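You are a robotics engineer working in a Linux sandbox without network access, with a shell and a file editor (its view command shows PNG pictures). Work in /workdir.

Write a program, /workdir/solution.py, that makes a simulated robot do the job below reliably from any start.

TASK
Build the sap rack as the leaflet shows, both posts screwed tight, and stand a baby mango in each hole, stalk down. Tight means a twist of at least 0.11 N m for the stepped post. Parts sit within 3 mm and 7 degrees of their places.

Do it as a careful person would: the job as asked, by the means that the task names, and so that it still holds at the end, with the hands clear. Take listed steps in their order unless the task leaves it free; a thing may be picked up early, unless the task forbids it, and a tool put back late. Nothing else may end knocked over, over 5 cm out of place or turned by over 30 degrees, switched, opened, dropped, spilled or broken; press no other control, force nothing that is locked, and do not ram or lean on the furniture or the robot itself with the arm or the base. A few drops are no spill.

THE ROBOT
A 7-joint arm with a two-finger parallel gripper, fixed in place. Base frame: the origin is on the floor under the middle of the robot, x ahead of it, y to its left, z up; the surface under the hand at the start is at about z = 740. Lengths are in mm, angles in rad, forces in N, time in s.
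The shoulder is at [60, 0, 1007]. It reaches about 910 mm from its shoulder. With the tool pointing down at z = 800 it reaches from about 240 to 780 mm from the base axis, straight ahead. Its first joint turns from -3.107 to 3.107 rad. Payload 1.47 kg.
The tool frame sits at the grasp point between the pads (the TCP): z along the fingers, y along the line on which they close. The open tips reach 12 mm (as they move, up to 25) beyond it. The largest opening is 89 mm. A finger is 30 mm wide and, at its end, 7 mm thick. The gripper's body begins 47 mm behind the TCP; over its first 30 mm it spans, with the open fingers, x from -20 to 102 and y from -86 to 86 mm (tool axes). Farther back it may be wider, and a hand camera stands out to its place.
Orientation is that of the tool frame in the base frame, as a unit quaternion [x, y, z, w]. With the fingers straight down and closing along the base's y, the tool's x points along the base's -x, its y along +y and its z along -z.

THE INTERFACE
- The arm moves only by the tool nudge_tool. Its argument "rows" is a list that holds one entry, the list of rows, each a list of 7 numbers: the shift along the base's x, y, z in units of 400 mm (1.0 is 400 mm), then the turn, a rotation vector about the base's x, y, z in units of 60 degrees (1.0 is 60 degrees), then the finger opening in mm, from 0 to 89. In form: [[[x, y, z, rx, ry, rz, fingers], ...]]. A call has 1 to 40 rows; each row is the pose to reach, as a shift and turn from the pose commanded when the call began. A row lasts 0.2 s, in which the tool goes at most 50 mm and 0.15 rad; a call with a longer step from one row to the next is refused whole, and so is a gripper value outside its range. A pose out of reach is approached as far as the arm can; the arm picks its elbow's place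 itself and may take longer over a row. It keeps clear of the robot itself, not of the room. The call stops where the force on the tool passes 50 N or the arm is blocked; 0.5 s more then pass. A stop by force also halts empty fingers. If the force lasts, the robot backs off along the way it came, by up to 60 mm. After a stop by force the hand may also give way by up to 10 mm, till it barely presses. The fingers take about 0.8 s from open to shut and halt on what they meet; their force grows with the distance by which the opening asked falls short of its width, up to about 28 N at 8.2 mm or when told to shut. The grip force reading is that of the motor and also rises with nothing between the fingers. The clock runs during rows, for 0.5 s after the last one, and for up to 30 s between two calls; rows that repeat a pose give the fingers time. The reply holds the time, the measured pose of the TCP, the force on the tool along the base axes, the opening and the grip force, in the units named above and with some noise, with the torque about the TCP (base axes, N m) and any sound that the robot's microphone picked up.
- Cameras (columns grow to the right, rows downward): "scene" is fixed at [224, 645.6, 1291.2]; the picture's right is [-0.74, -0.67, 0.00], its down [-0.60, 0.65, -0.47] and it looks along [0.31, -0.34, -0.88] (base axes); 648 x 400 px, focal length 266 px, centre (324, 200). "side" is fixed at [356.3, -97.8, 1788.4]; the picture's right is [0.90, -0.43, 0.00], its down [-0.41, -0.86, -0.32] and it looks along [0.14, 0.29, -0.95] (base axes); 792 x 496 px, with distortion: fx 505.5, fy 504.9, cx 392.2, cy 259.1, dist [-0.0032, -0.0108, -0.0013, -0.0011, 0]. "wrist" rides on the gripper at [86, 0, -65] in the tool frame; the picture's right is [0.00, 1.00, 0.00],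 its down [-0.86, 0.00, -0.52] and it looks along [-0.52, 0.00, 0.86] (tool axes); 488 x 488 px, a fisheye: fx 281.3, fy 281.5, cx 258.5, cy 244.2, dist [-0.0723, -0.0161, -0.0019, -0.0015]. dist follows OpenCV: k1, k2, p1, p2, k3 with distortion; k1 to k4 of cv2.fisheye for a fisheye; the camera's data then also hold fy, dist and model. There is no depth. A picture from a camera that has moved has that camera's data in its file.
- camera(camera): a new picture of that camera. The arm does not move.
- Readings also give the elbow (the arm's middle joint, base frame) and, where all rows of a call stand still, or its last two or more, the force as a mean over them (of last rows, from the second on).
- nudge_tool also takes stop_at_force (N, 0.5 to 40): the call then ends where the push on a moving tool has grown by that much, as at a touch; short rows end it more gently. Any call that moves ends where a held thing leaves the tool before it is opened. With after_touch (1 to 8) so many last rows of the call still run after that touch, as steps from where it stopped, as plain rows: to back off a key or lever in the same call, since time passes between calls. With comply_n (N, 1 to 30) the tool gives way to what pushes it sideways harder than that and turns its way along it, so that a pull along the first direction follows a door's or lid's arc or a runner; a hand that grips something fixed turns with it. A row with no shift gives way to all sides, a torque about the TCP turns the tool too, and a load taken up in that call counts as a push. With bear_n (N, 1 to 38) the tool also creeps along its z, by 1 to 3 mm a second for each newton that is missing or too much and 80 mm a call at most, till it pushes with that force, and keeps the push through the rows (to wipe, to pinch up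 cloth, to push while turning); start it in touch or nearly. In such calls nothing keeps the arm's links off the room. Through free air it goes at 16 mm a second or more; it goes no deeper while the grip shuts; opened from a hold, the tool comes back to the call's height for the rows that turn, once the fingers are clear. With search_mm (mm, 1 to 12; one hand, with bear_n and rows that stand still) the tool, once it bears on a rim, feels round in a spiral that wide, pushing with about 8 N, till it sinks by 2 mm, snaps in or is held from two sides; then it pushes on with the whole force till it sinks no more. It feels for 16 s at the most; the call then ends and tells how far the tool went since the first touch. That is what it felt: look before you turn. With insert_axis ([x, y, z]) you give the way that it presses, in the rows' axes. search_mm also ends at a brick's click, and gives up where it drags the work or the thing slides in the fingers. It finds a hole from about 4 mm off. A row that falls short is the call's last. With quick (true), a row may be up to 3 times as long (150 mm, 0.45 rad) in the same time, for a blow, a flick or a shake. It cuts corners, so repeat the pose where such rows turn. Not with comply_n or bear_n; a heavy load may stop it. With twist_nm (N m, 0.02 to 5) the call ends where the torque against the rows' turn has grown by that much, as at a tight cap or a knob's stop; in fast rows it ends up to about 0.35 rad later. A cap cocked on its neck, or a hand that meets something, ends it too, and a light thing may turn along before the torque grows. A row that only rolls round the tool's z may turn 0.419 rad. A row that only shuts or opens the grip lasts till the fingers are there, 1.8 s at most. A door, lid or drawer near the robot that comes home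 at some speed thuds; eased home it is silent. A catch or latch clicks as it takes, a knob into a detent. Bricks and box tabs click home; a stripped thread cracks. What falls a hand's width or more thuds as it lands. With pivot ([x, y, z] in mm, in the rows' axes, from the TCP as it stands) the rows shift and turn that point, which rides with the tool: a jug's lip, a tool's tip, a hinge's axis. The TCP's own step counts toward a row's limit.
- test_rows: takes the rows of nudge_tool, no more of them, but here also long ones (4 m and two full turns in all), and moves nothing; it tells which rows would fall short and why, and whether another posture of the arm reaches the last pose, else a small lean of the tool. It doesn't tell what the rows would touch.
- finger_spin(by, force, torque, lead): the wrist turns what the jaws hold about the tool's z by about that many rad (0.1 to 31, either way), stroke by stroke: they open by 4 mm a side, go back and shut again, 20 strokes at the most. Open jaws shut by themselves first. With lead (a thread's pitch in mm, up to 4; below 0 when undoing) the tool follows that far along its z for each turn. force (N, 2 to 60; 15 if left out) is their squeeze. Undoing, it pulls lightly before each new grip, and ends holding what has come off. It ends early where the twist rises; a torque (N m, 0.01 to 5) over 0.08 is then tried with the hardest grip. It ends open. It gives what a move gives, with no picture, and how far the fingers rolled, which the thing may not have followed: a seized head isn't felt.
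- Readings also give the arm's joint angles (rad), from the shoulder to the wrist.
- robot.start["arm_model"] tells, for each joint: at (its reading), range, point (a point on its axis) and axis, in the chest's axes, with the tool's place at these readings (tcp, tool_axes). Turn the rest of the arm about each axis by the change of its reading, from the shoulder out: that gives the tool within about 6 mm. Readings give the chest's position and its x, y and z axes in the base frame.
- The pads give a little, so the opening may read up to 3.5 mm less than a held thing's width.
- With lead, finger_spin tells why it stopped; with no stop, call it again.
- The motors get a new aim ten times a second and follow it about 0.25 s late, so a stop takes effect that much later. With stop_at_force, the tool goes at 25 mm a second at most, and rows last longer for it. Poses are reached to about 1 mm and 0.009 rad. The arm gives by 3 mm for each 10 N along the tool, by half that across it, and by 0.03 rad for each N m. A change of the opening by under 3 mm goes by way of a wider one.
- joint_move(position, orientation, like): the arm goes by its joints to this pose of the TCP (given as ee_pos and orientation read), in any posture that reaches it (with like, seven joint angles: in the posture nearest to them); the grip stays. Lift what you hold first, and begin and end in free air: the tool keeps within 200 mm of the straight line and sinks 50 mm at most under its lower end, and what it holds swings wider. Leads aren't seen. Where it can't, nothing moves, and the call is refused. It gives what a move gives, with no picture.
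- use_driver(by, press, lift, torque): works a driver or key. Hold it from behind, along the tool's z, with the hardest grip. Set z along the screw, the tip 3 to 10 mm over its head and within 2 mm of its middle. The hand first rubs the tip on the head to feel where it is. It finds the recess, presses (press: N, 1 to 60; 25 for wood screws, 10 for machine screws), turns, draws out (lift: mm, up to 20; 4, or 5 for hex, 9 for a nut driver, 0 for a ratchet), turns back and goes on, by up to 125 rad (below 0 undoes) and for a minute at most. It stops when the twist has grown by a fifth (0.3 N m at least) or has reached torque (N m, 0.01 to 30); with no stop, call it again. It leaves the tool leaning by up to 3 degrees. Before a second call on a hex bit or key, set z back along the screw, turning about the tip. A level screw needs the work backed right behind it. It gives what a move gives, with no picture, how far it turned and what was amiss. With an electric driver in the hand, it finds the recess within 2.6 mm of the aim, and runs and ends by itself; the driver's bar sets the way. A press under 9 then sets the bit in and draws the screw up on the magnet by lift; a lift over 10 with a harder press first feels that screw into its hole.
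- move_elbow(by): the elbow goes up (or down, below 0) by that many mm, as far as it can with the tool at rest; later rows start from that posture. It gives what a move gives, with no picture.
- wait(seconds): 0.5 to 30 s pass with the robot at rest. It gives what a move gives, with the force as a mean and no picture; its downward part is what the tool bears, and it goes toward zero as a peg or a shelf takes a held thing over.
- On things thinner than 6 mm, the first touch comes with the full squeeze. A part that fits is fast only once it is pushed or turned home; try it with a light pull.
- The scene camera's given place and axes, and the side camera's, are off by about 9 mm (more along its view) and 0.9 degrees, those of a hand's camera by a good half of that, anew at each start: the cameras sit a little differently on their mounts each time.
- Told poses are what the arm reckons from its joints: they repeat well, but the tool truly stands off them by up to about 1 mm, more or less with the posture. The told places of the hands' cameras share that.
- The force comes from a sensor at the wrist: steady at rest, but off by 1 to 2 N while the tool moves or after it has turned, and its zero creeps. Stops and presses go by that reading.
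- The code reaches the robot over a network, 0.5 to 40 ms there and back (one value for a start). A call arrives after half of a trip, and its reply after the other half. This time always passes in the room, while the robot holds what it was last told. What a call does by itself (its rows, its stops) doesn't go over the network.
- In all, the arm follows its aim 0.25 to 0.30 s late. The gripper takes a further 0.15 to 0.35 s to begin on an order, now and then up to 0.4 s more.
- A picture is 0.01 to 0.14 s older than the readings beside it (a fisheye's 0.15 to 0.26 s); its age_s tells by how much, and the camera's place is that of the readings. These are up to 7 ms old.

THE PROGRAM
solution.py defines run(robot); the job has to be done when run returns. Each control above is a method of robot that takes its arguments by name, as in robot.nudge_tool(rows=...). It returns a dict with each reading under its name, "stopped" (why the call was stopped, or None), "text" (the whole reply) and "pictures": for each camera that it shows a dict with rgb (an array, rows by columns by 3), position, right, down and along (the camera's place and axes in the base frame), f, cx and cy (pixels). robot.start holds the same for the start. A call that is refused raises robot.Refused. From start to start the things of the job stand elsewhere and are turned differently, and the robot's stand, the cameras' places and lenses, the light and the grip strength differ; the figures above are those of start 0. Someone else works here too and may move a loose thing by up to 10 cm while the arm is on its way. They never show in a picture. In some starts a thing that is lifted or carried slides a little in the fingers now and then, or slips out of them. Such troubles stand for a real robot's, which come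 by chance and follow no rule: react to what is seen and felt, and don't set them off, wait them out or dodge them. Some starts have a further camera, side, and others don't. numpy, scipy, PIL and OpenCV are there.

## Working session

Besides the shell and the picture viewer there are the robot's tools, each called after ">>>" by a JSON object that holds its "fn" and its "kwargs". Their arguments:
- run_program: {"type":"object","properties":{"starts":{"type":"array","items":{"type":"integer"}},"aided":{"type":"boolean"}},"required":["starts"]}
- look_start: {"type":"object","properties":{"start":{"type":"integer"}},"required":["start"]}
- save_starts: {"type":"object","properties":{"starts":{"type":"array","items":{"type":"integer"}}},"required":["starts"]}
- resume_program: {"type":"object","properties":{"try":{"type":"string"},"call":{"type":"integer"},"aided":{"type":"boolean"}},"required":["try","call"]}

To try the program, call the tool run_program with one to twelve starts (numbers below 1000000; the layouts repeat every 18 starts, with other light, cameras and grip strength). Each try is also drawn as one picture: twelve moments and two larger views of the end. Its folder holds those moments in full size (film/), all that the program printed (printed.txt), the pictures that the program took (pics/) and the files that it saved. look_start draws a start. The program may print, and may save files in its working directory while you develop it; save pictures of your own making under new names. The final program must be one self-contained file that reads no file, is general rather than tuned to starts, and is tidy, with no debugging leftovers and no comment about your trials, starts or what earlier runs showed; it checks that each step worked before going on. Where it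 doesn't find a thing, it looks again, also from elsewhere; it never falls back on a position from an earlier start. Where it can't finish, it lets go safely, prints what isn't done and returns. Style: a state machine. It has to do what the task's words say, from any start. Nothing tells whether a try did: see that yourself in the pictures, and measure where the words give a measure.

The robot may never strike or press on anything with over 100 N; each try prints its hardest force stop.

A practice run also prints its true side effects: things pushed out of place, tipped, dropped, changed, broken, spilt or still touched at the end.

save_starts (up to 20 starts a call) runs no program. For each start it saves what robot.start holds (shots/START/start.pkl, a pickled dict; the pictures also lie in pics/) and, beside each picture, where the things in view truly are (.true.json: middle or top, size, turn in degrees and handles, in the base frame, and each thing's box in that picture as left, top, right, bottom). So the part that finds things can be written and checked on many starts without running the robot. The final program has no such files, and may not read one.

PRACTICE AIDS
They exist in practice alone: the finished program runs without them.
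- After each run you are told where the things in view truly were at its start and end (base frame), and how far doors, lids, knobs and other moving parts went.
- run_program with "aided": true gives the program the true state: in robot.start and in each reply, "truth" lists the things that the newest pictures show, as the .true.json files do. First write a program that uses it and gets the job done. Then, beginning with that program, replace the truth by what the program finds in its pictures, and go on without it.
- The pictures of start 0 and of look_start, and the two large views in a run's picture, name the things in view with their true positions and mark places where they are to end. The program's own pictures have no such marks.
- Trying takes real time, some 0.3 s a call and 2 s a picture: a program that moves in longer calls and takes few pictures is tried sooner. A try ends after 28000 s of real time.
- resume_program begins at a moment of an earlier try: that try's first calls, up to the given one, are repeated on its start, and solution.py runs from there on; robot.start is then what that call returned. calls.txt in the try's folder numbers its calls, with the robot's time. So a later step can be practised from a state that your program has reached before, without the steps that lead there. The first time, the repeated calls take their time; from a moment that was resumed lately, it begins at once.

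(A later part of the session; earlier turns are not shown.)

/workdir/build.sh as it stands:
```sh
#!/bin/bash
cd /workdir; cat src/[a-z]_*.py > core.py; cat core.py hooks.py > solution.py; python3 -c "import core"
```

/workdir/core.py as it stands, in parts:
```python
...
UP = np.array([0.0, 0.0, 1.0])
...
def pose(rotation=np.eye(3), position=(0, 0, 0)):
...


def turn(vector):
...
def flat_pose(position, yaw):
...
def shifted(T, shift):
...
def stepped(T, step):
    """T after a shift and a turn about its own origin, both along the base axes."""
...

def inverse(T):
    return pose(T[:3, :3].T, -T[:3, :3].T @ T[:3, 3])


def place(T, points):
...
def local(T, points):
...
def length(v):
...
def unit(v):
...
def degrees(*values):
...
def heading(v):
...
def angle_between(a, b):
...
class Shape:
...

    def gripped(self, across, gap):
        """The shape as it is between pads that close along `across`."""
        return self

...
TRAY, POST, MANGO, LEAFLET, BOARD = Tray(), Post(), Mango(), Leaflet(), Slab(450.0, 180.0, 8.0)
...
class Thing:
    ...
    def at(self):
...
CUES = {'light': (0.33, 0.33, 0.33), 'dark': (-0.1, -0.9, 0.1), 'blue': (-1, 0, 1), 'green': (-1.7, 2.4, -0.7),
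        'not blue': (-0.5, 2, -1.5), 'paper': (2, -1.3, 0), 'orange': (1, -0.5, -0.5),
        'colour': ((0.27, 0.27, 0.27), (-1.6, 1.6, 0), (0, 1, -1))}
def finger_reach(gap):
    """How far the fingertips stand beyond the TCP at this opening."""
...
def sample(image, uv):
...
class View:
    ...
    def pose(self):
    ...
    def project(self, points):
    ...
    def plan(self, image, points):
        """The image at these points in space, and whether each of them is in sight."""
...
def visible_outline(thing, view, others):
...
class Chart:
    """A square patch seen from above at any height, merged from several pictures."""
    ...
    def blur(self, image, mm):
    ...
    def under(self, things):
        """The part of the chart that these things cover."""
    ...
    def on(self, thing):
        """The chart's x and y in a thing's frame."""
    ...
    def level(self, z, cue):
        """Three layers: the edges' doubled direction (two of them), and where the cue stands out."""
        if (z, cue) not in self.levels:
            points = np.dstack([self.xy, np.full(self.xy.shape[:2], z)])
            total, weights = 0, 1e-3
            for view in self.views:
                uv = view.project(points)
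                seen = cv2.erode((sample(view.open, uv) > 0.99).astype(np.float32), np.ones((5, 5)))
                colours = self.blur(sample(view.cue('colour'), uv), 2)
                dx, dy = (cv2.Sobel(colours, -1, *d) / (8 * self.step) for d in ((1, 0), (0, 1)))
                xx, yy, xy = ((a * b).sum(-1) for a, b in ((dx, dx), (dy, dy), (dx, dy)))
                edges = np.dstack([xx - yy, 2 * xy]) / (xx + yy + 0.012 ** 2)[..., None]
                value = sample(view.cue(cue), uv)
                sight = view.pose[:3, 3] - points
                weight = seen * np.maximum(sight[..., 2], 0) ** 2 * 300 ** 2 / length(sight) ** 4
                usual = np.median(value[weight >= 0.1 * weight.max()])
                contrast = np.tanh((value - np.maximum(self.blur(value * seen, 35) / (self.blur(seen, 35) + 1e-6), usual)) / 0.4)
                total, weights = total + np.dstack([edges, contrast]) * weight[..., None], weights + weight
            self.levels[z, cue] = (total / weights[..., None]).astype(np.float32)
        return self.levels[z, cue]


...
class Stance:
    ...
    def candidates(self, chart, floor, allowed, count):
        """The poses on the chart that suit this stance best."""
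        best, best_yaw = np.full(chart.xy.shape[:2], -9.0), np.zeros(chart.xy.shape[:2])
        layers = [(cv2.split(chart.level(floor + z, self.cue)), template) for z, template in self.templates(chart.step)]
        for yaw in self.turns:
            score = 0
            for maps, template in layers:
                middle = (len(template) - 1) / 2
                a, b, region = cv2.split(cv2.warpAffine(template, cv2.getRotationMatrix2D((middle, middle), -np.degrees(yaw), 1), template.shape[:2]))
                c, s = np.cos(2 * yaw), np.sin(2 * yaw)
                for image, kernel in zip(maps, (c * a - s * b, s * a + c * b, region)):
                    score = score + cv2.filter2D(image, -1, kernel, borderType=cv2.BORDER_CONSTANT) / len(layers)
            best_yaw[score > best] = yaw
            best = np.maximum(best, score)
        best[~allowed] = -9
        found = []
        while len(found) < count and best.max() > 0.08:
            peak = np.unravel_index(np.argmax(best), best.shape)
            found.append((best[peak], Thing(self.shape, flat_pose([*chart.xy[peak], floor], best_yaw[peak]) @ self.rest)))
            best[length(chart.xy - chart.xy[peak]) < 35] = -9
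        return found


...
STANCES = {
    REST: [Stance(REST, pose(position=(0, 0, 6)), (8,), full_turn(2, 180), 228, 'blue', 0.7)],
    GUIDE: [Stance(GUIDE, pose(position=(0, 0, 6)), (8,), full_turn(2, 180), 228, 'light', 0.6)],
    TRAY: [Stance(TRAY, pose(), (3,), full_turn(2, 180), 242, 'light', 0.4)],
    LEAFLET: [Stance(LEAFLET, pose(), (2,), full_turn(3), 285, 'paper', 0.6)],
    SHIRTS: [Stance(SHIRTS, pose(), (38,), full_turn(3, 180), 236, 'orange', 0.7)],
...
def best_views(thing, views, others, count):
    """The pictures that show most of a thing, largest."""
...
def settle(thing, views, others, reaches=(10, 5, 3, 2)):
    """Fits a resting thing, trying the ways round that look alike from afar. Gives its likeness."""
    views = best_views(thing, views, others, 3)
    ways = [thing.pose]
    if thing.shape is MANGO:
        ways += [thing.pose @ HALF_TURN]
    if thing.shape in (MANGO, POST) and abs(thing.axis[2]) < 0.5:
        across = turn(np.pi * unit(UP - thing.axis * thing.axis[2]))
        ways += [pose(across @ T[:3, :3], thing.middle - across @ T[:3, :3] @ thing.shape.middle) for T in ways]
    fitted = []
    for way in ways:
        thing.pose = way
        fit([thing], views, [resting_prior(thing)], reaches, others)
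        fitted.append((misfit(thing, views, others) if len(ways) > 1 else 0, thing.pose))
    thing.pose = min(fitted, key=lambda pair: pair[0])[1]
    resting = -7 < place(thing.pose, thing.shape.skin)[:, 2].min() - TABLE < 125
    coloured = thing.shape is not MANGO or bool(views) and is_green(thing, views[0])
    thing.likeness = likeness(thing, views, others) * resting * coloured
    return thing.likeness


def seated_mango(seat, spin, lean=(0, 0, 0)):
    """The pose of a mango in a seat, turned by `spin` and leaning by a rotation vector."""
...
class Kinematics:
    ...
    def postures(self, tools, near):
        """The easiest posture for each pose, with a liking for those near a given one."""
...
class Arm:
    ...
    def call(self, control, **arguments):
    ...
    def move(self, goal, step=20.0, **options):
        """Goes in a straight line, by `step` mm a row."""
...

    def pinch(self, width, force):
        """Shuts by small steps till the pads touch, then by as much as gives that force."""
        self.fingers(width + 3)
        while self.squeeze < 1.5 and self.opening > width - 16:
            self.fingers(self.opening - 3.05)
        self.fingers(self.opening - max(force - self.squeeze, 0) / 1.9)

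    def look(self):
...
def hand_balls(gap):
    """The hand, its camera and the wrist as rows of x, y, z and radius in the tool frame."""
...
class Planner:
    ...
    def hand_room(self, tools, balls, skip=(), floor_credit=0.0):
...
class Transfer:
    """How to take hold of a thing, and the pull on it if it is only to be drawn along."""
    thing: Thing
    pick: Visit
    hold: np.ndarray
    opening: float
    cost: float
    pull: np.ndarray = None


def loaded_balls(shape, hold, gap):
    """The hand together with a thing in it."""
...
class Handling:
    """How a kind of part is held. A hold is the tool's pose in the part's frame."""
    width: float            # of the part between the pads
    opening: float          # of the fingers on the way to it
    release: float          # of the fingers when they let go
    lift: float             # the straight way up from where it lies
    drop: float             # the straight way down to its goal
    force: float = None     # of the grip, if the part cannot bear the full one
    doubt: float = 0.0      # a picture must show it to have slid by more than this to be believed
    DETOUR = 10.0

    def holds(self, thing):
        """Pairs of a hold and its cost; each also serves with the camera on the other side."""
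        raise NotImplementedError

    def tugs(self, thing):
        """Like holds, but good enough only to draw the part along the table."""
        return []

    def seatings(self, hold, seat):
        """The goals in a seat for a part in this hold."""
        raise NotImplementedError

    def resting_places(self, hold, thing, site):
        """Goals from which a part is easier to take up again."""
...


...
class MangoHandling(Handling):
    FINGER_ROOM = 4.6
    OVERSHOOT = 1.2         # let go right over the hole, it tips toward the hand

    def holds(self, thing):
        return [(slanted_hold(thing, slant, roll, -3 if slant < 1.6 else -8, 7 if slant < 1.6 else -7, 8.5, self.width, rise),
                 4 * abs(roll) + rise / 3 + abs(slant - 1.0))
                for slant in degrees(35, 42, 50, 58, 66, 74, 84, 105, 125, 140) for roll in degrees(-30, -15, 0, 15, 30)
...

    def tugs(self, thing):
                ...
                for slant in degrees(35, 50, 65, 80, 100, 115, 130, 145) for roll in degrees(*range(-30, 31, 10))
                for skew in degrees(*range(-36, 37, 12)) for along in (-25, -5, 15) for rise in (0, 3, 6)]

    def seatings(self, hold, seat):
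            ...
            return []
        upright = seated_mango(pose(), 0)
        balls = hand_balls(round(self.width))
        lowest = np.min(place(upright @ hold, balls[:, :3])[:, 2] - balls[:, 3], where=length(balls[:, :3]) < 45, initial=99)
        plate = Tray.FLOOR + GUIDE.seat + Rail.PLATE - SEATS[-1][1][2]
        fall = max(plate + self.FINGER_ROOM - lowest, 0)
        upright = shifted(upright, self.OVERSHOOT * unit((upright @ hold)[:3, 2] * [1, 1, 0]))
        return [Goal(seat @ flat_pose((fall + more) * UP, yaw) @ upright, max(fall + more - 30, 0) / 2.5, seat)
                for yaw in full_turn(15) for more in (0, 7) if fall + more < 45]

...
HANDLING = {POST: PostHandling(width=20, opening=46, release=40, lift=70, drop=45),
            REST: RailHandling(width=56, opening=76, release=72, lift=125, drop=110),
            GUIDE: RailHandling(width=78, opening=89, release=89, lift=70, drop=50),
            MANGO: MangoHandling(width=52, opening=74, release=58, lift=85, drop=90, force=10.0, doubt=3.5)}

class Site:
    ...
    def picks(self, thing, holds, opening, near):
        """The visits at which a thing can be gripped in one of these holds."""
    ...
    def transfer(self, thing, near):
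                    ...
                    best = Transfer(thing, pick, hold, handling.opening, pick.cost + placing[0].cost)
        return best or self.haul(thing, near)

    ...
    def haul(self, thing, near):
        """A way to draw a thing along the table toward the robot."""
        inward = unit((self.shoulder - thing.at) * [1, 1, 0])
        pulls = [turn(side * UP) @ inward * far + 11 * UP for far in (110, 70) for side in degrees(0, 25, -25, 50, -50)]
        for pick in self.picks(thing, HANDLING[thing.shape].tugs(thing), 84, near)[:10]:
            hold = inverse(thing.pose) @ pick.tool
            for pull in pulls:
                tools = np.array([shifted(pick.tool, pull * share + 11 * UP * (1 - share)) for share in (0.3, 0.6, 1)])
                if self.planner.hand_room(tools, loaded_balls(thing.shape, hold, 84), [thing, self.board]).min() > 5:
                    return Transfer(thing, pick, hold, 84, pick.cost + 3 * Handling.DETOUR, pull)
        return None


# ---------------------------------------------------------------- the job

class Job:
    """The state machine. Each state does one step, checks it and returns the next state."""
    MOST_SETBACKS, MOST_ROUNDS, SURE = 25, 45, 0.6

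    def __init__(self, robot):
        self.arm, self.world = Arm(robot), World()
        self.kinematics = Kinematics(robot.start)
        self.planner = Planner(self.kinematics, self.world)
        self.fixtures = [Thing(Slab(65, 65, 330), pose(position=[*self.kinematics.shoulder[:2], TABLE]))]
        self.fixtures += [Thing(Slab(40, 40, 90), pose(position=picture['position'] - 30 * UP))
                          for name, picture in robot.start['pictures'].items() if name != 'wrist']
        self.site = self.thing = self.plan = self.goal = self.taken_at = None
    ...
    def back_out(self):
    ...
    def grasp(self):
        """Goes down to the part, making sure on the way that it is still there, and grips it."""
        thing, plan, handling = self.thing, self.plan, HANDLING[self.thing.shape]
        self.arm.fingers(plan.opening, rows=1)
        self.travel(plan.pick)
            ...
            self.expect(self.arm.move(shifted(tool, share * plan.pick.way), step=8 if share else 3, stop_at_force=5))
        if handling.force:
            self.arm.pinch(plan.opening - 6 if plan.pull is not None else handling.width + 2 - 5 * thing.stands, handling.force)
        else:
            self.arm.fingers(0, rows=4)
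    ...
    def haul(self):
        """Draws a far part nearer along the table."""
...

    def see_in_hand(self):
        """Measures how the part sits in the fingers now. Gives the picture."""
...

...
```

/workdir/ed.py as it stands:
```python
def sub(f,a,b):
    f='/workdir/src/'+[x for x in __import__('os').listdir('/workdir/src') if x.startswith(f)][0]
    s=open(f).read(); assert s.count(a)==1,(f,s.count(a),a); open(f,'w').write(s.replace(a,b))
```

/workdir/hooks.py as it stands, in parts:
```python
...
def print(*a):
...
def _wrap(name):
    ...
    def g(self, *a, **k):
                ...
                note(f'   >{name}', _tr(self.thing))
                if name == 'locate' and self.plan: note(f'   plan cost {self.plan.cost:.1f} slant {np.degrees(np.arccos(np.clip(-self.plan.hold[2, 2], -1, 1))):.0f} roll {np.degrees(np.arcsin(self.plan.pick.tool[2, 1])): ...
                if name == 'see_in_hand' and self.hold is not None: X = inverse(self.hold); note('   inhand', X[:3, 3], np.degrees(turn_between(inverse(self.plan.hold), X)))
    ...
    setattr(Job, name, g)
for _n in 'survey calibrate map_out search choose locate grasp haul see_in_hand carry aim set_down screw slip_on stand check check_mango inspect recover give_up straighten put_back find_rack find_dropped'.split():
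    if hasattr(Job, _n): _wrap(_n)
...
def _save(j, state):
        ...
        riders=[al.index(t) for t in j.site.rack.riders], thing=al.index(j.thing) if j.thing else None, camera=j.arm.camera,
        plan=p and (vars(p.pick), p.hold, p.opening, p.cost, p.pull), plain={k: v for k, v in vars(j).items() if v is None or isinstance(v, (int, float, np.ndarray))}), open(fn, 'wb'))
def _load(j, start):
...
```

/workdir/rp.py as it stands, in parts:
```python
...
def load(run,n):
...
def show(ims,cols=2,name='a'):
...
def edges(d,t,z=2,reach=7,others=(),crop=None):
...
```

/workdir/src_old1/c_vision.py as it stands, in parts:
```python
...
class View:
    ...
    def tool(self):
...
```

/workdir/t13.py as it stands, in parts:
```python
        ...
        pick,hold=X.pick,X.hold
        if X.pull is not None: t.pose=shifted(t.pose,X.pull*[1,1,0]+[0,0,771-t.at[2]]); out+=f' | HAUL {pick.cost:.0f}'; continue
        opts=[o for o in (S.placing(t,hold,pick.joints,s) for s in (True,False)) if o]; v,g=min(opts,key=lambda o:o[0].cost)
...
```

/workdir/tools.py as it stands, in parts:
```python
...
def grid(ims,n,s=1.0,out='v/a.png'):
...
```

```bash
cd /workdir
python3 - <<'E'
from ed import sub
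sub('e','''    def pinch(self, width, force):
        """Shuts by small steps till the pads touch, then by as much as gives that force."""
        self.fingers(width + 3)
        while self.squeeze < 1.5 and self.opening > width - 16:
            self.fingers(self.opening - 3.05)
        self.fingers(self.opening - max(force - self.squeeze, 0) / 1.9)
''','''    def pinch(self, width):
        """Grips a soft thing of about this width gently, in one stroke if that is enough."""
        self.fingers(width - 6)
        for _ in range(2):
            self.call('wait', seconds=0.5)
            if self.squeeze > 4:
                break
            self.fingers(self.opening - 4 + self.squeeze / 4.5)
''')
sub('b','''    def gripped(self, across, gap):
        squeezed,''','''    def width_between(self, hold):
        """How wide it is where the pads of a tool at this pose would meet it."""
        x, y, z = local(hold, self.grid.reshape(-1, 3)).T
        between = y[(np.abs(x) < 15) & (z < finger_reach(50) + 5.5)]
        return np.ptp(between) if len(between) else 50.0

    def gripped(self, across, gap):
        squeezed,''')
sub('h','''        if handling.force:
            self.arm.pinch(plan.opening - 6 if plan.pull is not None else handling.width + 2 - 5 * thing.stands, handling.force)
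''','''        if plan.swivel:
            return self.swivel
        if thing.shape is MANGO:
            self.arm.pinch(MANGO.width_between(inverse(thing.pose) @ self.arm.pose))
''')
sub('h','''        thing, plan, handling = self.thing, self.plan, HANDLING[self.thing.shape]
        self.arm.fingers(plan.opening, rows=1)''','''        thing, plan = self.thing, self.plan
        self.arm.fingers(plan.opening, rows=1)''')
sub('h','''    def see_in_hand(self):''','''    def swivel(self):
        """Turns a far part between the open fingers, till it points more toward the robot."""
        thing, angle = self.thing, self.plan.swivel
        for turned in (angle / 2, angle / 2, -0.2 * angle):
            self.arm.move(turned_about(self.arm.pose, thing.middle, turned), step=4, stop_at_force=5)
        thing.pose = turned_about(thing.pose, thing.middle, 0.8 * angle)
        self.way_out = shifted(self.arm.pose, turn(0.8 * angle * UP) @ self.plan.pick.way)
        self.back_out()
        return self.locate

    def see_in_hand(self):''')
sub('a','''def inverse(T):''','''def turned_about(T, point, yaw):
    """T after a turn about the upright line through a point."""
    return flat_pose(point, yaw) @ shifted(T, -np.asarray(point))


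def inverse(T):''')
sub('g','''    """How to take hold of a thing, and the pull on it if it is only to be drawn along."""''',
'''    """How to take hold of a thing, and the pull or the swivel if it is only to be moved on the table."""''')
sub('g','''    pull: np.ndarray = None
''','''    pull: np.ndarray = None
    swivel: float = 0.0
''')
sub('g','''    force: float = None     # of the grip, if the part cannot bear the full one
''','')
sub('g','''    def tugs(self, thing):
        """Like holds, but good enough only to draw the part along the table."""''','''    def tugs(self, thing, skews):
        """Like holds, but good enough only to move the part on the table, and skewed by these angles."""''')
sub('g','''    def tugs(self, thing):
        return [(slanted''','''    def tugs(self, thing, skews):
        return [(slanted''')
sub('g','''for skew in degrees(*range(-36, 37, 12)) for along''','''for skew in skews for along''')
sub('g',''', force=10.0, doubt''',''', doubt''')
sub('g','''    OVERSHOOT = 1.2         # let go right over the hole, it tips toward the hand
''','''    NEUTRAL_SLANT, TIPPING = 1.0, 0.4       # let go from flatter fingers, it tips toward the hand by this share of the excess
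''')
sub('g','''        upright = seated_mango(pose(), 0)
        balls''','''        upright = seated_mango(pose(), 0)
        fingers = (upright @ hold)[:3, 2]
        excess = max(angle_between(fingers, -UP) - self.NEUTRAL_SLANT, -0.15)
        upright = stepped(upright, np.r_[0, 0, 0, self.TIPPING * excess * unit(np.cross(UP, fingers))])
        balls''')
sub('g','''        upright = shifted(upright, self.OVERSHOOT * unit((upright @ hold)[:3, 2] * [1, 1, 0]))
''','')
sub('g','''4 * abs(roll) + rise / 3 + abs(slant - 1.0))''','''4 * abs(roll) + rise / 3 + 6 * min(abs(slant - self.NEUTRAL_SLANT), 0.5))''')
sub('g','''        """A way to draw a thing along the table toward the robot."""
        inward = unit((self.shoulder - thing.at) * [1, 1, 0])
        pulls = [turn(side * UP) @ inward * far + 11 * UP for far in (110, 70) for side in degrees(0, 25, -25, 50, -50)]
        for pick in self.picks(thing, HANDLING[thing.shape].tugs(thing), 84, near)[:10]:
            hold = inverse(thing.pose) @ pick.tool
            for pull in pulls:
                tools = np.array([shifted(pick.tool, pull * share + 11 * UP * (1 - share)) for share in (0.3, 0.6, 1)])
                if self.planner.hand_room(tools, loaded_balls(thing.shape, hold, 84), [thing, self.board]).min() > 5:
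                    return Transfer(thing, pick, hold, 84, pick.cost + 3 * Handling.DETOUR, pull)
        return None''','''        """A way to draw a thing along the table toward the robot."""
        inward, opening = unit((self.shoulder - thing.at) * [1, 1, 0]), HANDLING[thing.shape].opening
        pulls = [turn(side * UP) @ inward * far + 11 * UP for far in (110, 70) for side in degrees(0, 25, -25, 50, -50)]
        for pick in self.picks(thing, HANDLING[thing.shape].tugs(thing, [0]), opening, near)[:10]:
            hold = inverse(thing.pose) @ pick.tool
            for pull in pulls:
                tools = np.array([shifted(pick.tool, pull * share + 11 * UP * (1 - share)) for share in (0.3, 0.6, 1)])
                if self.planner.hand_room(tools, loaded_balls(thing.shape, hold, opening), [thing, self.board]).min() > 5:
                    return Transfer(thing, pick, hold, opening, pick.cost + 3 * Handling.DETOUR, pull)
        return None

    def swivel(self, thing, near):
        """A way to turn a thing on the table, so that it points more toward the robot."""
        across = heading(thing.at - self.shoulder) - heading(thing.axis)
        sense = np.sign(np.sin(2 * across)) or 1.0
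        tugs = HANDLING[thing.shape].tugs(thing, degrees(-36, -24, -12, 12, 24, 36))
        for pick in self.picks(thing, tugs, 87, near)[:20]:
            hold = inverse(thing.pose) @ pick.tool
            skew = heading(pick.tool[:3, 1]) - heading(thing.axis) - np.pi / 2
            for angle in np.sign(np.sin(2 * skew)) * degrees(55, 40):
                tools = np.array([turned_about(pick.tool, thing.middle, angle * share) for share in (0.3, 0.6, 1)])
                room = self.planner.hand_room(tools, hand_balls(87), [thing], 1.0).min()
                if room > Planner.LEAST_ROOM and np.isfinite(self.planner.kinematics.postures(tools, near)[1]).all():
                    return Transfer(thing, pick, hold, 87, pick.cost + 4 * Handling.DETOUR, swivel=angle)
        return None''')
sub('g','''        across = heading(thing.at - self.shoulder) - heading(thing.axis)
        sense = np.sign(np.sin(2 * across)) or 1.0
''','')
sub('g','return best or self.haul(thing, near)','return best or self.haul(thing, near) or self.swivel(thing, near)')
s=open('t13.py').read()
s=s.replace("        if X.pull is not None:","        if X.swivel: t.pose=turned_about(t.pose,t.middle,0.8*X.swivel); out+=f' | SWIVEL {np.degrees(X.swivel):.0f} {pick.cost:.0f} ax{np.degrees(heading(t.at-S.shoulder)-heading(t.axis))%180:.0f}'; continue\n        if X.pull is not None:")
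open('t13.py','w').write(s)
s=open('hooks.py').read()
s=s.replace("pull {self.plan.pull}')","pull {self.plan.pull} {self.plan.swivel:.2f}')").replace("grasp haul see","grasp haul swivel see").replace("p.cost, p.pull)","p.cost, p.pull, p.swivel)")
open('hooks.py','w').write(s)
E
./build.sh; time python3 t13.py "range(18)"
```

```text
0: | p0 1 L1 867 | p25 12S L3 925 | p0 0 L1 867 | r0 1 L1 901 | r0 2 L2 899 | m58 6 L1 956 | m66 7 L4 955 | m58 6 L2 956 | m66 7 L1 955 | m125 16S L4 960 | m58 6 L4 956
1: | p0 2 L1 867 | p0 0 L1 867 | r0 1 L1 901 | r0 2 L2 899 | m58 6 L4 960 | m74 7 L3 960 | m58 7 L3 956 | m58 7 L3 956 | m125 16S L4 960 | m84 9 L2 960
2: | p0 1 L2 890 | p45 12S L1 876 | p0 1 L1 867 | r0 1 L1 901 | r0 2 L2 899 | m58 6 L2 956 | m66 6 L4 955 | m58 6 L4 956 | m58 6 L3 956 | m125 17S L4 960 | m58 7 L2 956
3: | p0 0 L1 867 | p0 1 L1 867 | r0 1 L1 901 | r0 2 L2 899 | m66 7 L4 980 | m58 8 L2 956 | m58 6 L2 956 | m58 6 L4 956 | m105 21S L4 890 | m58 7 L3 960
4: | p0 1 L2 890 | p50 15S L4 890 | p0 1 L1 867 | r0 6 L1 905 | r0 2 L2 899 | m58 7 L3 960 | m58 7 L2 956 | m58 6 L2 956 | m58 6 L5 956 | m84 15 L4 962
5: | p0 0 L1 867 | p60 13S L4 1080 | p0 1 L1 867 | r0 3 L1 901 | r0 2 L2 899 | m58 7 L4 981 | m58 7 L4 956 | m58 7 L2 956 | m58 6 L2 1010 | m105 24S L4 925 | m58 6 L3 960
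  FAIL baby mango [array([314., 212., 765.])]
6: | p0 0 L1 867 | p0 0 L2 890 | r0 1 L1 901 | r0 2 L1 899 | m58 6 L2 956 | m58 6 L4 956 | m58 6 L2 959 | SWIVEL 40 11 ax47 | m35 14 L4 958 | SWIVEL -55 9 ax9
7: | p0 0 L1 867 | p0 1 L1 867 | r0 1 L1 901 | r0 2 L2 899 | m58 6 L2 956 | m58 6 L3 956 | m58 6 L4 956 | m66 8 L1 955 | m125 16S L4 960 | m58 7 L3 956
8: | p60 13S L2 890 | p0 1 L1 867 | p60 12S L3 894 | p0 1 L1 867 | r0 4 L1 901 | r0 2 L2 899 | m58 7 L3 960 | m58 7 L2 956 | m58 6 L4 1010 | m74 8 L3 954 | m105 15S L5 890 | m58 7 L3 960
9: | p0 0 L1 867 | p45 12S L1 876 | p0 1 L1 867 | r0 2 L1 901 | r0 2 L2 899 | m58 6 L2 956 | m58 6 L2 956 | m66 7 L2 955 | m58 7 L3 956 | m84 14 L2 994
10: | p0 1 L1 867 | p0 1 L1 867 | r0 2 L1 901 | r0 2 L2 899 | m58 6 L3 956 | m58 6 L4 956 | m58 6 L2 956 | m105 16S L1 874 | m58 6 L4 960 | HAUL 8 | m84 15 L2 973
11: | p0 0 L1 867 | p0 1 L1 867 | r0 3 L1 901 | r0 2 L2 899 | m58 7 L2 956 | m58 6 L2 956 | m66 7 L2 955 | m74 8 L2 954 | m74 10 L2 954
12: | p0 1 L1 867 | p0 1 L1 867 | r0 1 L1 901 | r0 2 L1 899 | m58 6 L1 956 | m58 7 L1 956 | m58 6 L4 956 | m84 13 L3 960 | m125 20S L4 925 | m58 6 L2 956
13: | p0 0 L1 867 | p60 12S L4 890 | p0 1 L1 867 | r0 1 L1 901 | r0 2 L2 899 | m58 6 L3 956 | m58 6 L1 956 | m58 6 L1 956 | m74 12 L2 960 | m84 13 L2 983
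14: | p0 0 L1 867 | p70 13S L4 890 | p0 1 L1 867 | r0 2 L1 905 | r0 2 L2 899 | m58 6 L1 956 | m58 6 L1 956 | m58 6 L4 956 | m84 10 L2 959 | m125 16S L4 960 | m58 6 L4 956
15: | p0 3 L1 867 | p0 1 L1 867 | r0 3 L1 901 | r0 2 L2 899 | m58 7 L2 956 | m58 6 L2 956 | m66 7 L2 955 | m58 6 L2 956 | m84 10 L4 963
  FAIL stepped post [array([245., 245., 740.])]
16: | p135 30S L3 890 | p70 13S L2 890 | p0 1 L1 867
17: | p0 1 L1 867 | p60 12S L1 873 | p0 1 L1 867 | r0 1 L1 901 | r0 5 L2 907 | m58 6 L3 956 | m66 7 L3 955 | m58 7 L2 960 | m58 10 L3 956 | m58 9 L2 960
real	2m41.382s
user	2m41.470s
sys	0m1.712s
```

```bash
cd /workdir && cat > t28.py <<'E'
from rp import *
ims=[]
for rng,wn in ((range(1,11),11),(range(11,17),17),(range(25,31),31)):
    last=load('020_start4',wn); ds=[load('020_start4',n) for n in rng]
    for d in ds: d['view'].mount=last['view'].mount
    views=[d['view'] for d in ds]
    ch=Chart(views,(700,200),180,1.5*2)
    L=ch.level(759,'dark')
    pts=np.dstack([ch.xy,np.full(ch.xy.shape[:2],759)])
    v=min(views,key=lambda v:length(v.pose[:3,3]-[732,190,755])+1e4*(sample(v.open,v.project(np.array([[732,190,755.]])))[0]<.9))
    rgb=sample(v.rgb,v.project(pts))
    row=[rgb*255,np.dstack([L[...,2]]*3)*127+127,np.dstack([length(L[...,:2])]*3)*255]
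    ims+= [cv2.resize(np.clip(x,0,255).astype(np.uint8),None,fx=2.5,fy=2.5) for x in row]
show(ims,3)
E
python3 t28.py
```

```text
(no output)
```

View /workdir/v/a.png

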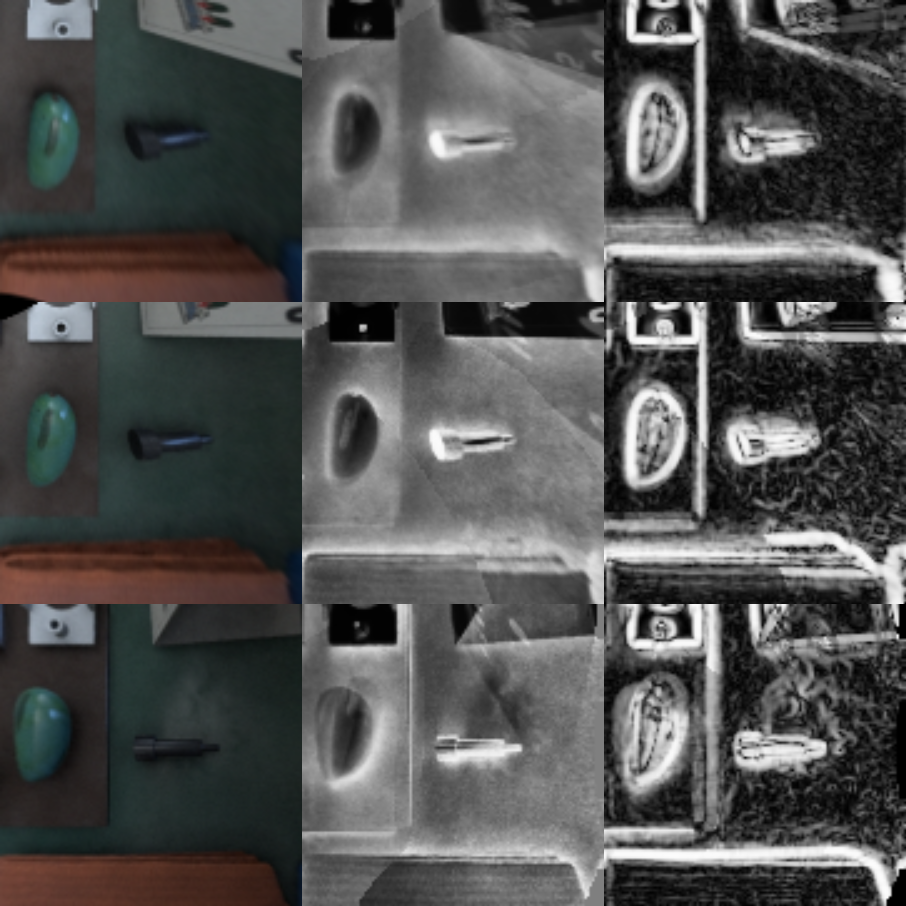

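```bash
cd /workdir && python3 - <<'E'
from ed import sub
sub('d','''            best_yaw[score > best] = yaw
''','''            for side in (-1, 1):        # what goes on beyond its ends is a long edge, and not the thing
                onward = np.array([[1, 0, np.cos(yaw)], [0, 1, np.sin(yaw)]]) * [1, 1, side * 1.6 * self.size / chart.step]
                score = score - 0.5 * cv2.warpAffine(np.maximum(score, 0), onward, score.shape[::-1])
            best_yaw[score > best] = yaw
''')
E
./build.sh; time python3 t27.py
```

```text
020_start4 mango 0 5 *0.96/0.97 *0.96/0.94 0.93/0.00 *0.92/1.00 *0.91/0.91 *0.88/0.93 0.72/0.00 0.61/0.00 *0.40/1.00
020_start4  post 0 1 *0.83/0.92 0.40/0.19 0.38/0.28 0.37/0.12 *0.37/0.92
020_start4  post 1 1 0.82/0.46 0.51/0.17 0.50/0.13 0.50/0.50 0.49/0.23
020_start4 mango 0 5 *1.09/0.93 *1.07/0.97 *1.04/0.96 *1.01/0.84 *0.99/0.85 0.78/0.00 0.63/0.00 0.54/0.00 *0.43/0.35
020_start4  post 0 1 *0.46/1.00 0.45/0.16 0.43/0.16 0.42/0.18 0.40/0.11
020_start4  post 1 1 0.87/0.58 0.67/0.37 0.66/0.36 0.59/0.15 0.59/0.47
020_start4 mango 0 5 *1.07/0.91 *1.04/0.87 *0.99/1.00 *0.91/0.97 0.89/0.00 *0.82/0.91 0.66/0.00 0.46/0.00 0.42/0.00
020_start4  post 0 1 *0.90/0.95 0.65/0.13 0.54/0.22 0.48/0.18 0.46/0.14
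020_start4  post 1 1 0.68/0.30 0.67/0.41 0.67/0.00 0.66/0.32 0.63/0.36
020_start4 mango 0 5 *1.03/0.79 *0.98/0.89 *0.97/0.93 *0.91/0.97 *0.63/0.95 *0.42/0.34 0.41/0.23 0.39/0.33 *0.39/0.95
020_start4  post 0 1 *0.86/0.91 0.63/0.21 0.55/0.17 0.50/0.18 0.48/0.13
020_start4  post 1 1 *0.75/0.47 0.71/0.32 0.68/0.26 0.66/0.44 0.63/0.33
020_start6 mango 0 5 *0.93/0.96 *0.93/0.84 *0.87/0.98 *0.60/0.71 *0.53/0.65 *0.38/0.96 *0.37/0.96 0.36/0.00 0.35/0.32
020_start6  post 0 2 *0.76/0.83 *0.65/0.95 0.42/0.26 0.39/0.19 0.38/0.32 0.37/0.18
020_start6  post 1 0 0.57/0.44 0.57/0.29 0.56/0.16 0.55/0.30
019_start2 mango 0 5 *0.95/0.95 *0.93/0.98 *0.92/0.95 0.91/0.00 *0.90/0.87 *0.86/0.91 0.72/0.00 0.62/0.00 *0.40/0.95
019_start2  post 0 2 *0.83/0.92 *0.70/0.87 0.44/0.17 0.36/0.20 0.35/0.38 0.32/0.09
019_start2  post 1 0 0.57/0.45 0.52/0.23 0.51/0.42 0.51/0.19
020_start3 mango 0 5 *0.97/0.89 *0.92/0.90 0.91/0.00 *0.91/0.88 *0.90/0.92 0.70/0.00 0.59/0.00 *0.53/0.71 *0.42/0.98
020_start3  post 0 2 *0.86/0.78 *0.51/0.71 *0.40/0.80 0.38/0.16 0.37/0.18 0.36/0.14
020_start3  post 1 0 0.78/0.51 0.55/0.35 0.54/0.34 0.51/0.34
real	0m49.466s
user	0m50.217s
sys	0m1.455s
```

```bash
cd /workdir && cat > t29.py <<'E'
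from rp import *
ims=[]
for run,rng,wn in [('020_start4',range(1,11),11),('020_start4',range(11,17),17),('020_start4',range(25,31),31),('020_start4',range(31,37),31),('020_start3',range(1,11),11)]:
    last=load(run,wn); ds=[load(run,n) for n in rng]
    for d in ds: d['view'].mount=last['view'].mount
    views=[d['view'] for d in ds]; W=last['world']
    tray=[t for t in W if t.shape is TRAY][0]
    chart=Chart(views,tray.at,720,3); r=length(chart.xy-[60,0])
    O=[t for t in W if t.shape is not POST]
    allowed=(r<950)&(chart.on(tray)[1]>-205)&~chart.under([t for t in O if t is not tray])
    print(run,{(tuple(np.round(t['centre'])),t['yaw'],t['tilt']) for d in ds for t in d['truth'] if 'post' in t['name'] and t['tilt']>45})
    for k,(s,t) in enumerate(STANCES[POST][1].candidates(chart,746,allowed,4)):
        a=place(t.pose,[0,0,51]),np.degrees(heading(t.axis)); lk=settle(t,views,O)
        print('  %.2f'%s,a[0],'%.0f'%a[1],'->',place(t.pose,[0,0,51]),'%.0f lk%.2f'%(np.degrees(heading(t.axis)),lk))
        if length(t.at[:2]-[732,190])<80 and len(ims)<12:
            for v in best_views(t,views,O,3): ims.append(edges(ds[views.index(v)],t,3,crop=(t.middle,130),reach=4))
show(ims,4)
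E
python3 t29.py
```

```text
020_start4 {((np.float64(732.0), np.float64(190.0), np.float64(753.0)), 115.0, 95)}
  0.82 [ 348.4 -624.5  759. ] -84 -> [ 347.5 -633.4  759.1] -87 lk0.46
  0.51 [398.7 -36.2 759. ] 72 -> [398.9 -63.4 762.6] -84 lk0.17
  0.50 [ 398.7 -102.   759. ] -72 -> [400.2 -96.7 757.9] -79 lk0.13
  0.50 [871.2 474.3 759. ] 96 -> [876.2 446.8 759.5] -98 lk0.50
020_start4 {((np.float64(732.0), np.float64(190.0), np.float64(753.0)), 115.0, 95)}
  0.87 [ 376.  -600.9  759. ] -12 -> [ 378.7 -605.6  759.1] -12 lk0.58
  0.67 [ 412.  -606.9  759. ] -12 -> [ 368.8 -600.7  761.4] 174 lk0.37
  0.66 [258.4 126.3 759. ] 84 -> [261.3  96.9 761.6] -77 lk0.36
  0.59 [399.4   6.3 759. ] 84 -> [401.8   1.  752.9] 83 lk0.15
020_start4 {((np.float64(732.0), np.float64(190.0), np.float64(753.0)), 115.0, 95)}
  0.68 [ 531.3 -278.4  759. ] -84 -> [ 533.3 -250.9  764. ] 97 lk0.30
  0.67 [ 640.  -307.7  759. ] 96 -> [ 637.1 -326.7  761.5] -88 lk0.41
  0.67 [640.   -1.7 759. ] 96 -> [634.3 -36.8 752.1] -81 lk0.00
  0.66 [ 534.3 -295.7  759. ] 84 -> [ 528.  -289.8  755.9] 102 lk0.32
020_start4 {((np.float64(732.0), np.float64(190.0), np.float64(753.0)), 115.0, 95)}
  0.75 [733.1 203.4 759. ] 0 -> [733.4 201.  758.9] -2 lk0.47
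  0.71 [ 454.8 -392.   759. ] -108 -> [ 447.4 -406.5  753.8] -109 lk0.32
  0.68 [ 534.3 -313.7  759. ] 84 -> [ 525.2 -312.7  753.9] 104 lk0.26
  0.66 [ 640.  -161.4  759. ] -96 -> [ 637.5 -161.1  762.7] -90 lk0.44
020_start3 set()
  0.78 [ 533.5 -530.4  759. ] -84 -> [ 535.7 -535.4  758.3] -79 lk0.51
  0.55 [655.8 -47.  759. ] -72 -> [654.1 -43.7 755.4] -73 lk0.35
  0.54 [656.5 -61.7 759. ] 84 -> [658.7 -58.7 752. ] 82 lk0.34
  0.51 [656.5 -97.7 759. ] 84 -> [656.5 -98.9 756.1] 84 lk0.34
```

View /workdir/v/a.png

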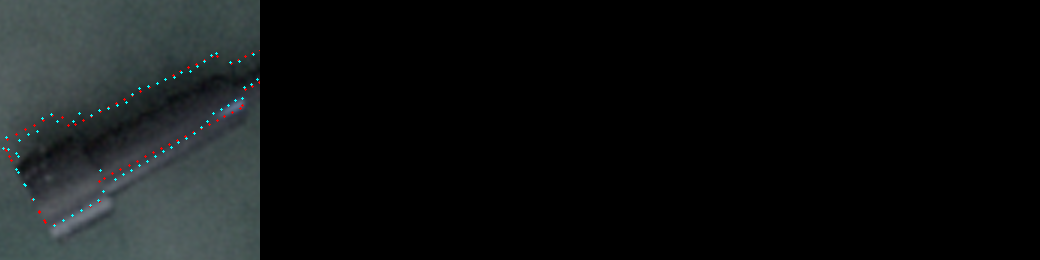

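```bash
cd /workdir && grep -n 'post\|PRINT\|^== \(search\|locate\|grasp\|carry\)' runs/020_start4/log.txt | cut -c1-170 | sed -n 1,45p; grep -n 'pic ' runs/020_start4/log.txt | tail -22 | tr '\n' ' ' | sed 's/  */ /g'
```

```text
43:    d post [ 345.  -597.3  797. ] y125.5 e89.9 lk0.90 | err [ 2.   0.7 -2. ] true y-157 t0
45:== search after #34
69:    d post [ 345.  -597.3  797. ] y125.5 e89.9 lk0.90 | err [ 2.   0.7 -2. ] true y-157 t0
71:== locate after #52
77:   >locate d post [ 344.1 -598.   797.1] y104.9 e89.9 lk0.97 | err [ 1.1 -0.  -1.9] true y-157 t0
79:== grasp after #59
89:   >grasp d post [ 343.9 -598.   796.7] y145.4 e89.6 lk0.84 | err [  0.9  -0.  -73.3] true y-157 t0
90:== carry after #70
92:   >see_in_hand d post [ 342.7 -598.2  867.7] y132.6 e89.8 lk0.93 | err [-0.3 -0.2 -2.3] true y-157 t0
97:   >see_in_hand d post [ 461.2 -369.6  845.9] y-79.2 e89.3 lk1.00 | err [ 0.2 -0.6 -1.1] true y-127 t1
118:   >check d post [ 462.  -367.6  800.5] y-154.5 e90.0 lk1.00 | err [ 2.   0.4 -2.5] true y-124 t0
121:== search after #94
146:    d post [ 462.  -367.6  800.5] y-154.5 e90.0 lk1.00 | err [ 2.   0.4 -2.5] true y-124 t0
148:== search after #113
173:    d post [ 462.  -367.6  800.5] y-154.5 e90.0 lk1.00 | err [ 2.   0.4 -2.5] true y-124 t0
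174:    d post [-200.7   -9.3  763.2] y-22.6 e6.0 lk0.63 | err [-660.7  358.7  -39.8] true y-124 t0
176:== locate after #132
183:   >locate d post [-196.4  -11.   763.4] y-18.0 e6.0 lk0.07 | err [-656.4  357.   -39.6] true y-124 t0
186:== search after #140
212:    d post [ 462.  -367.6  800.5] y-154.5 e90.0 lk1.00 | err [ 2.   0.4 -2.5] true y-124 t0
213:    d post [731.3 192.5 751.7] y-0.9 e-5.9 lk0.80 | err [-0.7  2.5 -1.3] true y115 t95
215:== locate after #160
224:   >locate d post [732.2 191.  750.3] y-0.3 e-5.0 lk0.72 | err [ 0.2  1.  -2.7] true y115 t95
226:== grasp after #170
236:   >grasp d post [731.9 190.2 749.4] y-0.6 e-5.8 lk0.75 | err [  0.9  -0.8 -74.6] true y115 t95
237:== carry after #181
239:   >see_in_hand d post [732.6 191.1 823.3] y-1.1 e-4.1 lk0.90 | err [ 1.6  0.1 -0.7] true y115 t95
246:   >see_in_hand d post [ 460.4 -170.5  808. ] y-89.8 e-5.0 lk1.00 | err [ 0.4 -0.5 -1. ] true y32 t97
256:== locate after #195
262:   >locate d post [ 461.5 -169.2  762.2] y-89.2 e-5.7 lk0.80 | err [ 0.5  0.8 -2.8] true y26 t95
264:== grasp after #202
274:   >grasp d post [ 461.2 -169.3  762.1] y-89.3 e-6.1 lk0.96 | err [  0.2   0.7 -73.9] true y27 t96
275:== carry after #213
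277:   >see_in_hand d post [ 461.2 -169.3  762.1] y-89.3 e-6.1 lk0.36 | err [  0.2   0.7 -72.9] true y27 t96
279:PRINT Setback: the stepped post is not seen in the fingers.
281:== carry after #215
283:   >see_in_hand d post [ 461.2 -169.3  762.1] y-89.3 e-6.1 lk0.42 | err [  0.2   0.7 -72.9] true y27 t96
285:PRINT Setback: the stepped post is not seen in the fingers.
287:== carry after #217
289:   >see_in_hand d post [ 461.2 -169.3  762.1] y-89.3 e-6.1 lk0.40 | err [  0.2   0.7 -72.9] true y27 t96
291:PRINT Setback: the stepped post is not seen in the fingers.
299:== locate after #223
305:   >locate d post [ 462.2 -170.1  762.6] y-89.3 e-5.8 lk0.98 | err [ 1.2 -0.1 -2.4] true y26 t95
307:== grasp after #230
317:   >grasp d post [ 462.  -170.2  762.7] y-89.3 e-5.7 lk0.97 | err [ -0.   -0.2 -71.3] true y26 t95
238: #183 pic 49 245: #189 pic 50 259: #199 pic 51 261: #202 pic 52 267: #206 pic 53 269: #209 pic 54 276: #215 pic 55 282: #217 pic 56 288: #219 pic 57 302: #227 pic 58 304: #230 pic 59 310: #234 pic 60 312: #237 pic 61 319: #243 pic 62 325: #245 pic 63 331: #247 pic 64 345: #255 pic 65 347: #258 pic 66 353: #262 pic 67 355: #265 pic 68 362: #271 pic 69 368: #273 pic 70 
```

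```bash
cd /workdir && cat > t30.py <<'E'
from rp import *
import glob,os
cases=[]
for run in ['017_start1','017_start2','019_start1','019_start2','020_start3','020_start4','020_start6','020_start10']:
    n=len(glob.glob(f'runs/{run}/p*.pkl')); ds=[load(run,k) for k in range(1,min(n,66)+1)]
    start=0
    for k in range(1,len(ds)):
        a,b=ds[k-1],ds[k]
        if b['hold'] is not None and a['hold'] is None and b['cur'].shape is POST:
            t=a['cur']; O=[o for o in a['world'] if length(o.at-t.at)>1]
            first=k-4 if abs(t.at[2]-755)<3.5 and length(t.at[:2]-[o for o in O if o.shape is TRAY][0].at[:2])<120 else 0
            for d in ds[first:k]:
                if d['hold'] is None:
                    v=d['view']; v.mount=a['view'].mount
                    o=visible_outline(t,v,O)
                    if len(o[0])>25 and length(v.pose[:3,3]-t.at)<520: cases.append((run,t,v,o,O))
print(len(cases))
D=[]
for run,t,v,o,O in cases:
    p=place(t.pose,o[0]); uv=v.project(p); n=unit(v.project(p+0.1*o[1]@t.pose[:3,:3].T)-uv); L=np.log(v.rgb+0.035)
    ticks=np.arange(-1.5,1.6,.5)[:,None,None]
    D.append((run,t.stands,t.at[2],np.stack([sample(L,uv+(k-1)*n)-sample(L,uv+(k+1)*n) for k in np.arange(-1,1.1,.5)],1)))
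groups={}
for run,st,z,d in D: groups.setdefault((run,st,int(z>751.5 if st else z>757)),[]).append(d)
cues=[(-0.1,-0.9,0.1),(0,-1.5,1),(0.3,-1.5,1),(0.5,-2,1.2),(0,-2,1.6),(0.6,-2,1),(0.3,-2,1.5),(0,-1.6,1.2)]
print(cues)
for g,d in groups.items():
    d=np.vstack(d); print(g,len(d),np.round(np.median(d[:,2],0),2).tolist(),' '.join('%.2f'%np.mean(np.clip((d@c).max(1)/.2,0,1)) for c in cues),'abs %.2f'%np.mean(np.clip(length(d@np.array(CUES['colour']).T).max(1)/.2,0,1)))
pickle.dump(cases,open('v/postcases.pkl','wb'))
E
python3 t30.py
```

```text
214
[(-0.1, -0.9, 0.1), (0, -1.5, 1), (0.3, -1.5, 1), (0.5, -2, 1.2), (0, -2, 1.6), (0.6, -2, 1), (0.3, -2, 1.5), (0, -1.6, 1.2)]
('017_start1', np.True_, 0) 1046 [-0.4399999976158142, -0.4099999964237213, -0.3499999940395355] 0.91 0.88 0.68 0.78 0.88 0.81 0.75 0.86 abs 0.94
('017_start2', np.True_, 0) 1265 [-0.3700000047683716, -0.33000001311302185, -0.2800000011920929] 0.69 0.67 0.55 0.62 0.67 0.64 0.59 0.66 abs 0.73
('019_start1', np.True_, 0) 1001 [-0.49000000953674316, -0.46000000834465027, -0.38999998569488525] 0.91 0.88 0.71 0.80 0.89 0.83 0.77 0.87 abs 0.94
('019_start2', np.True_, 0) 2600 [-0.33000001311302185, -0.30000001192092896, -0.25999999046325684] 0.67 0.65 0.53 0.61 0.66 0.63 0.57 0.64 abs 0.74
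('020_start3', np.True_, 0) 933 [-0.38999998569488525, -0.3400000035762787, -0.2800000011920929] 0.91 0.89 0.62 0.76 0.91 0.79 0.72 0.87 abs 0.96
('020_start4', np.True_, 0) 380 [-0.46000000834465027, -0.41999998688697815, -0.3700000047683716] 0.95 0.92 0.65 0.79 0.92 0.83 0.74 0.90 abs 0.98
('020_start4', np.False_, 0) 866 [-0.1899999976158142, -0.23000000417232513, -0.17000000178813934] 0.90 0.89 0.72 0.88 0.91 0.91 0.83 0.87 abs 0.96
('020_start4', np.False_, 1) 3556 [-0.009999999776482582, -0.009999999776482582, -0.009999999776482582] 0.30 0.28 0.21 0.25 0.29 0.27 0.24 0.28 abs 0.37
('020_start6', np.True_, 0) 794 [-0.4000000059604645, -0.3799999952316284, -0.33000001311302185] 0.93 0.90 0.66 0.77 0.90 0.81 0.73 0.88 abs 0.97
('020_start10', np.True_, 0) 830 [-0.33000001311302185, -0.25999999046325684, -0.23000000417232513] 0.88 0.83 0.49 0.62 0.85 0.66 0.60 0.80 abs 0.93
```

```bash
cd /workdir && python3 - <<'E'
from ed import sub
sub('d','''                contrast = np.tanh((value - np.maximum(self.blur(value * seen, 35) / (self.blur(seen, 35) + 1e-6), usual)) / 0.4)
''','''                around = np.maximum(self.blur(value * seen, 35) / (self.blur(seen, 35) + 1e-6), usual)
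                contrast = np.tanh(np.maximum(value - around, 0) / 0.4)
''')
sub('d','''    fitted = []
    for way in ways:
        thing.pose = way
''','''    if thing.shape is POST and not thing.stands:        # its shadow is as dark as it is
        ways = [shifted(T, aside * np.cross(UP, thing.axis)) for T in ways for aside in (-8, 0, 8)]
        reaches = reaches[1:]
    fitted = []
    for way in ways:
        thing.pose = way
''')
E
./build.sh; python3 t29.py; python3 t27.py | grep -v 'post 1'
```

```text
020_start4 {((np.float64(732.0), np.float64(190.0), np.float64(753.0)), 115.0, 95)}
  0.63 [ 348.4 -624.5  759. ] -84 -> [ 347.7 -636.5  753. ] -87 lk0.50
  0.42 [871.2 474.3 759. ] 96 -> [872.7 458.2 761.6] -102 lk0.52
  0.39 [507.4 516.3 759. ] 84 -> [502.8 510.4 762.5] 82 lk0.40
  0.37 [724.2 190.4 759. ] 0 -> [732.2 190.6 751.4] -0 lk0.81
020_start4 {((np.float64(732.0), np.float64(190.0), np.float64(753.0)), 115.0, 95)}
  0.68 [ 376.  -600.9  759. ] -12 -> [ 378.8 -605.6  759. ] -12 lk0.58
  0.51 [ 412.  -606.9  759. ] -12 -> [ 386.6 -607.6  759.3] 166 lk0.42
  0.49 [ 341.7 -489.2  759. ] 72 -> [ 346.4 -511.6  760.8] -107 lk0.47
  0.43 [724.2 184.4 759. ] 0 -> [731.3 189.4 753.6] -0 lk0.80
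020_start4 {((np.float64(732.0), np.float64(190.0), np.float64(753.0)), 115.0, 95)}
  0.48 [463.1 257.4 759. ] 0 -> [441.3 247.3 759.4] -180 lk0.25
  0.48 [733.1 194.4 759. ] 0 -> [731.9 191.1 750.9] -0 lk0.84
  0.47 [ 531.3 -281.4  759. ] -84 -> [ 520.8 -257.7  760.2] 104 lk0.25
  0.46 [640.   -1.7 759. ] 96 -> [634.9  -0.9 757.9] 90 lk0.34
020_start4 {((np.float64(732.0), np.float64(190.0), np.float64(753.0)), 115.0, 95)}
  0.66 [733.1 203.4 759. ] 0 -> [733.4 194.3 758.6] -0 lk0.76
  0.48 [450.4 255.2 759. ] -168 -> [446.6 252.8 760.5] -172 lk0.33
  0.47 [ 454.8 -392.   759. ] -108 -> [ 452.3 -404.1  757.3] -104 lk0.35
  0.45 [ 643.  -314.4  759. ] -96 -> [ 636.6 -309.8  757.6] -91 lk0.35
020_start3 set()
  0.59 [ 533.5 -527.4  759. ] -84 -> [ 535.7 -535.4  758.3] -79 lk0.51
  0.45 [ 655.9 -475.   759. ] -120 -> [ 660.7 -481.8  756.7] -114 lk0.28
  0.42 [876.2 424.3 759. ] 96 -> [877.7 398.1 761.4] -99 lk0.51
  0.38 [376. 103. 759.] -108 -> [367.  102.2 759.7] -105 lk0.35
020_start4 mango 0 5 *0.74/0.97 *0.71/0.94 *0.68/1.00 *0.68/0.93 *0.68/0.91 0.58/0.00 0.48/0.00 0.39/0.00 0.28/0.00
020_start4  post 0 1 *0.63/0.92 *0.29/0.49 *0.27/0.93 0.27/0.19 0.23/0.09
020_start4 mango 0 5 *0.81/0.93 *0.77/0.85 *0.76/0.96 *0.74/0.84 *0.74/0.97 0.46/0.00 0.43/0.00 0.34/0.00 *0.33/0.88
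020_start4  post 0 1 *0.35/1.00 0.32/0.23 0.28/0.09 0.27/0.15 0.22/0.18
020_start4 mango 0 5 *0.79/0.91 *0.74/0.87 *0.74/1.00 *0.70/0.97 *0.60/0.91 0.54/0.00 0.44/0.00 0.34/0.00 0.29/0.00
020_start4  post 0 1 *0.61/0.95 0.47/0.19 0.29/0.19 0.28/0.12 0.28/0.30
020_start4 mango 0 5 *0.74/0.79 *0.73/0.89 *0.71/0.92 *0.67/0.97 *0.47/0.95 0.29/0.27 0.28/0.23 0.28/0.35 *0.28/0.34
020_start4  post 0 1 *0.57/0.91 0.38/0.08 0.32/0.17 0.31/0.17 0.30/0.13
020_start6 mango 0 5 *0.72/0.84 *0.69/0.96 *0.65/0.98 *0.52/0.71 *0.48/0.64 0.28/0.32 0.26/0.35 *0.26/0.96 0.25/0.39
020_start6  post 0 2 *0.59/0.83 *0.55/0.95 0.21/0.18 0.21/0.34 0.20/0.11 0.20/0.12
019_start2 mango 0 5 *0.72/0.95 *0.69/0.98 *0.68/0.95 *0.67/0.91 *0.66/0.85 0.58/0.00 0.50/0.00 0.41/0.00 0.28/0.40
019_start2  post 0 2 *0.56/0.87 *0.52/0.92 0.28/0.38 0.23/0.10 0.21/0.14 0.20/0.09
020_start3 mango 0 5 *0.75/0.89 *0.69/0.92 *0.69/0.90 *0.69/0.88 0.57/0.00 *0.50/0.71 0.47/0.00 0.39/0.00 0.28/0.00
020_start3  post 0 2 *0.62/0.78 *0.41/0.71 *0.28/0.80 0.27/0.16 0.24/0.14 0.23/0.18
```

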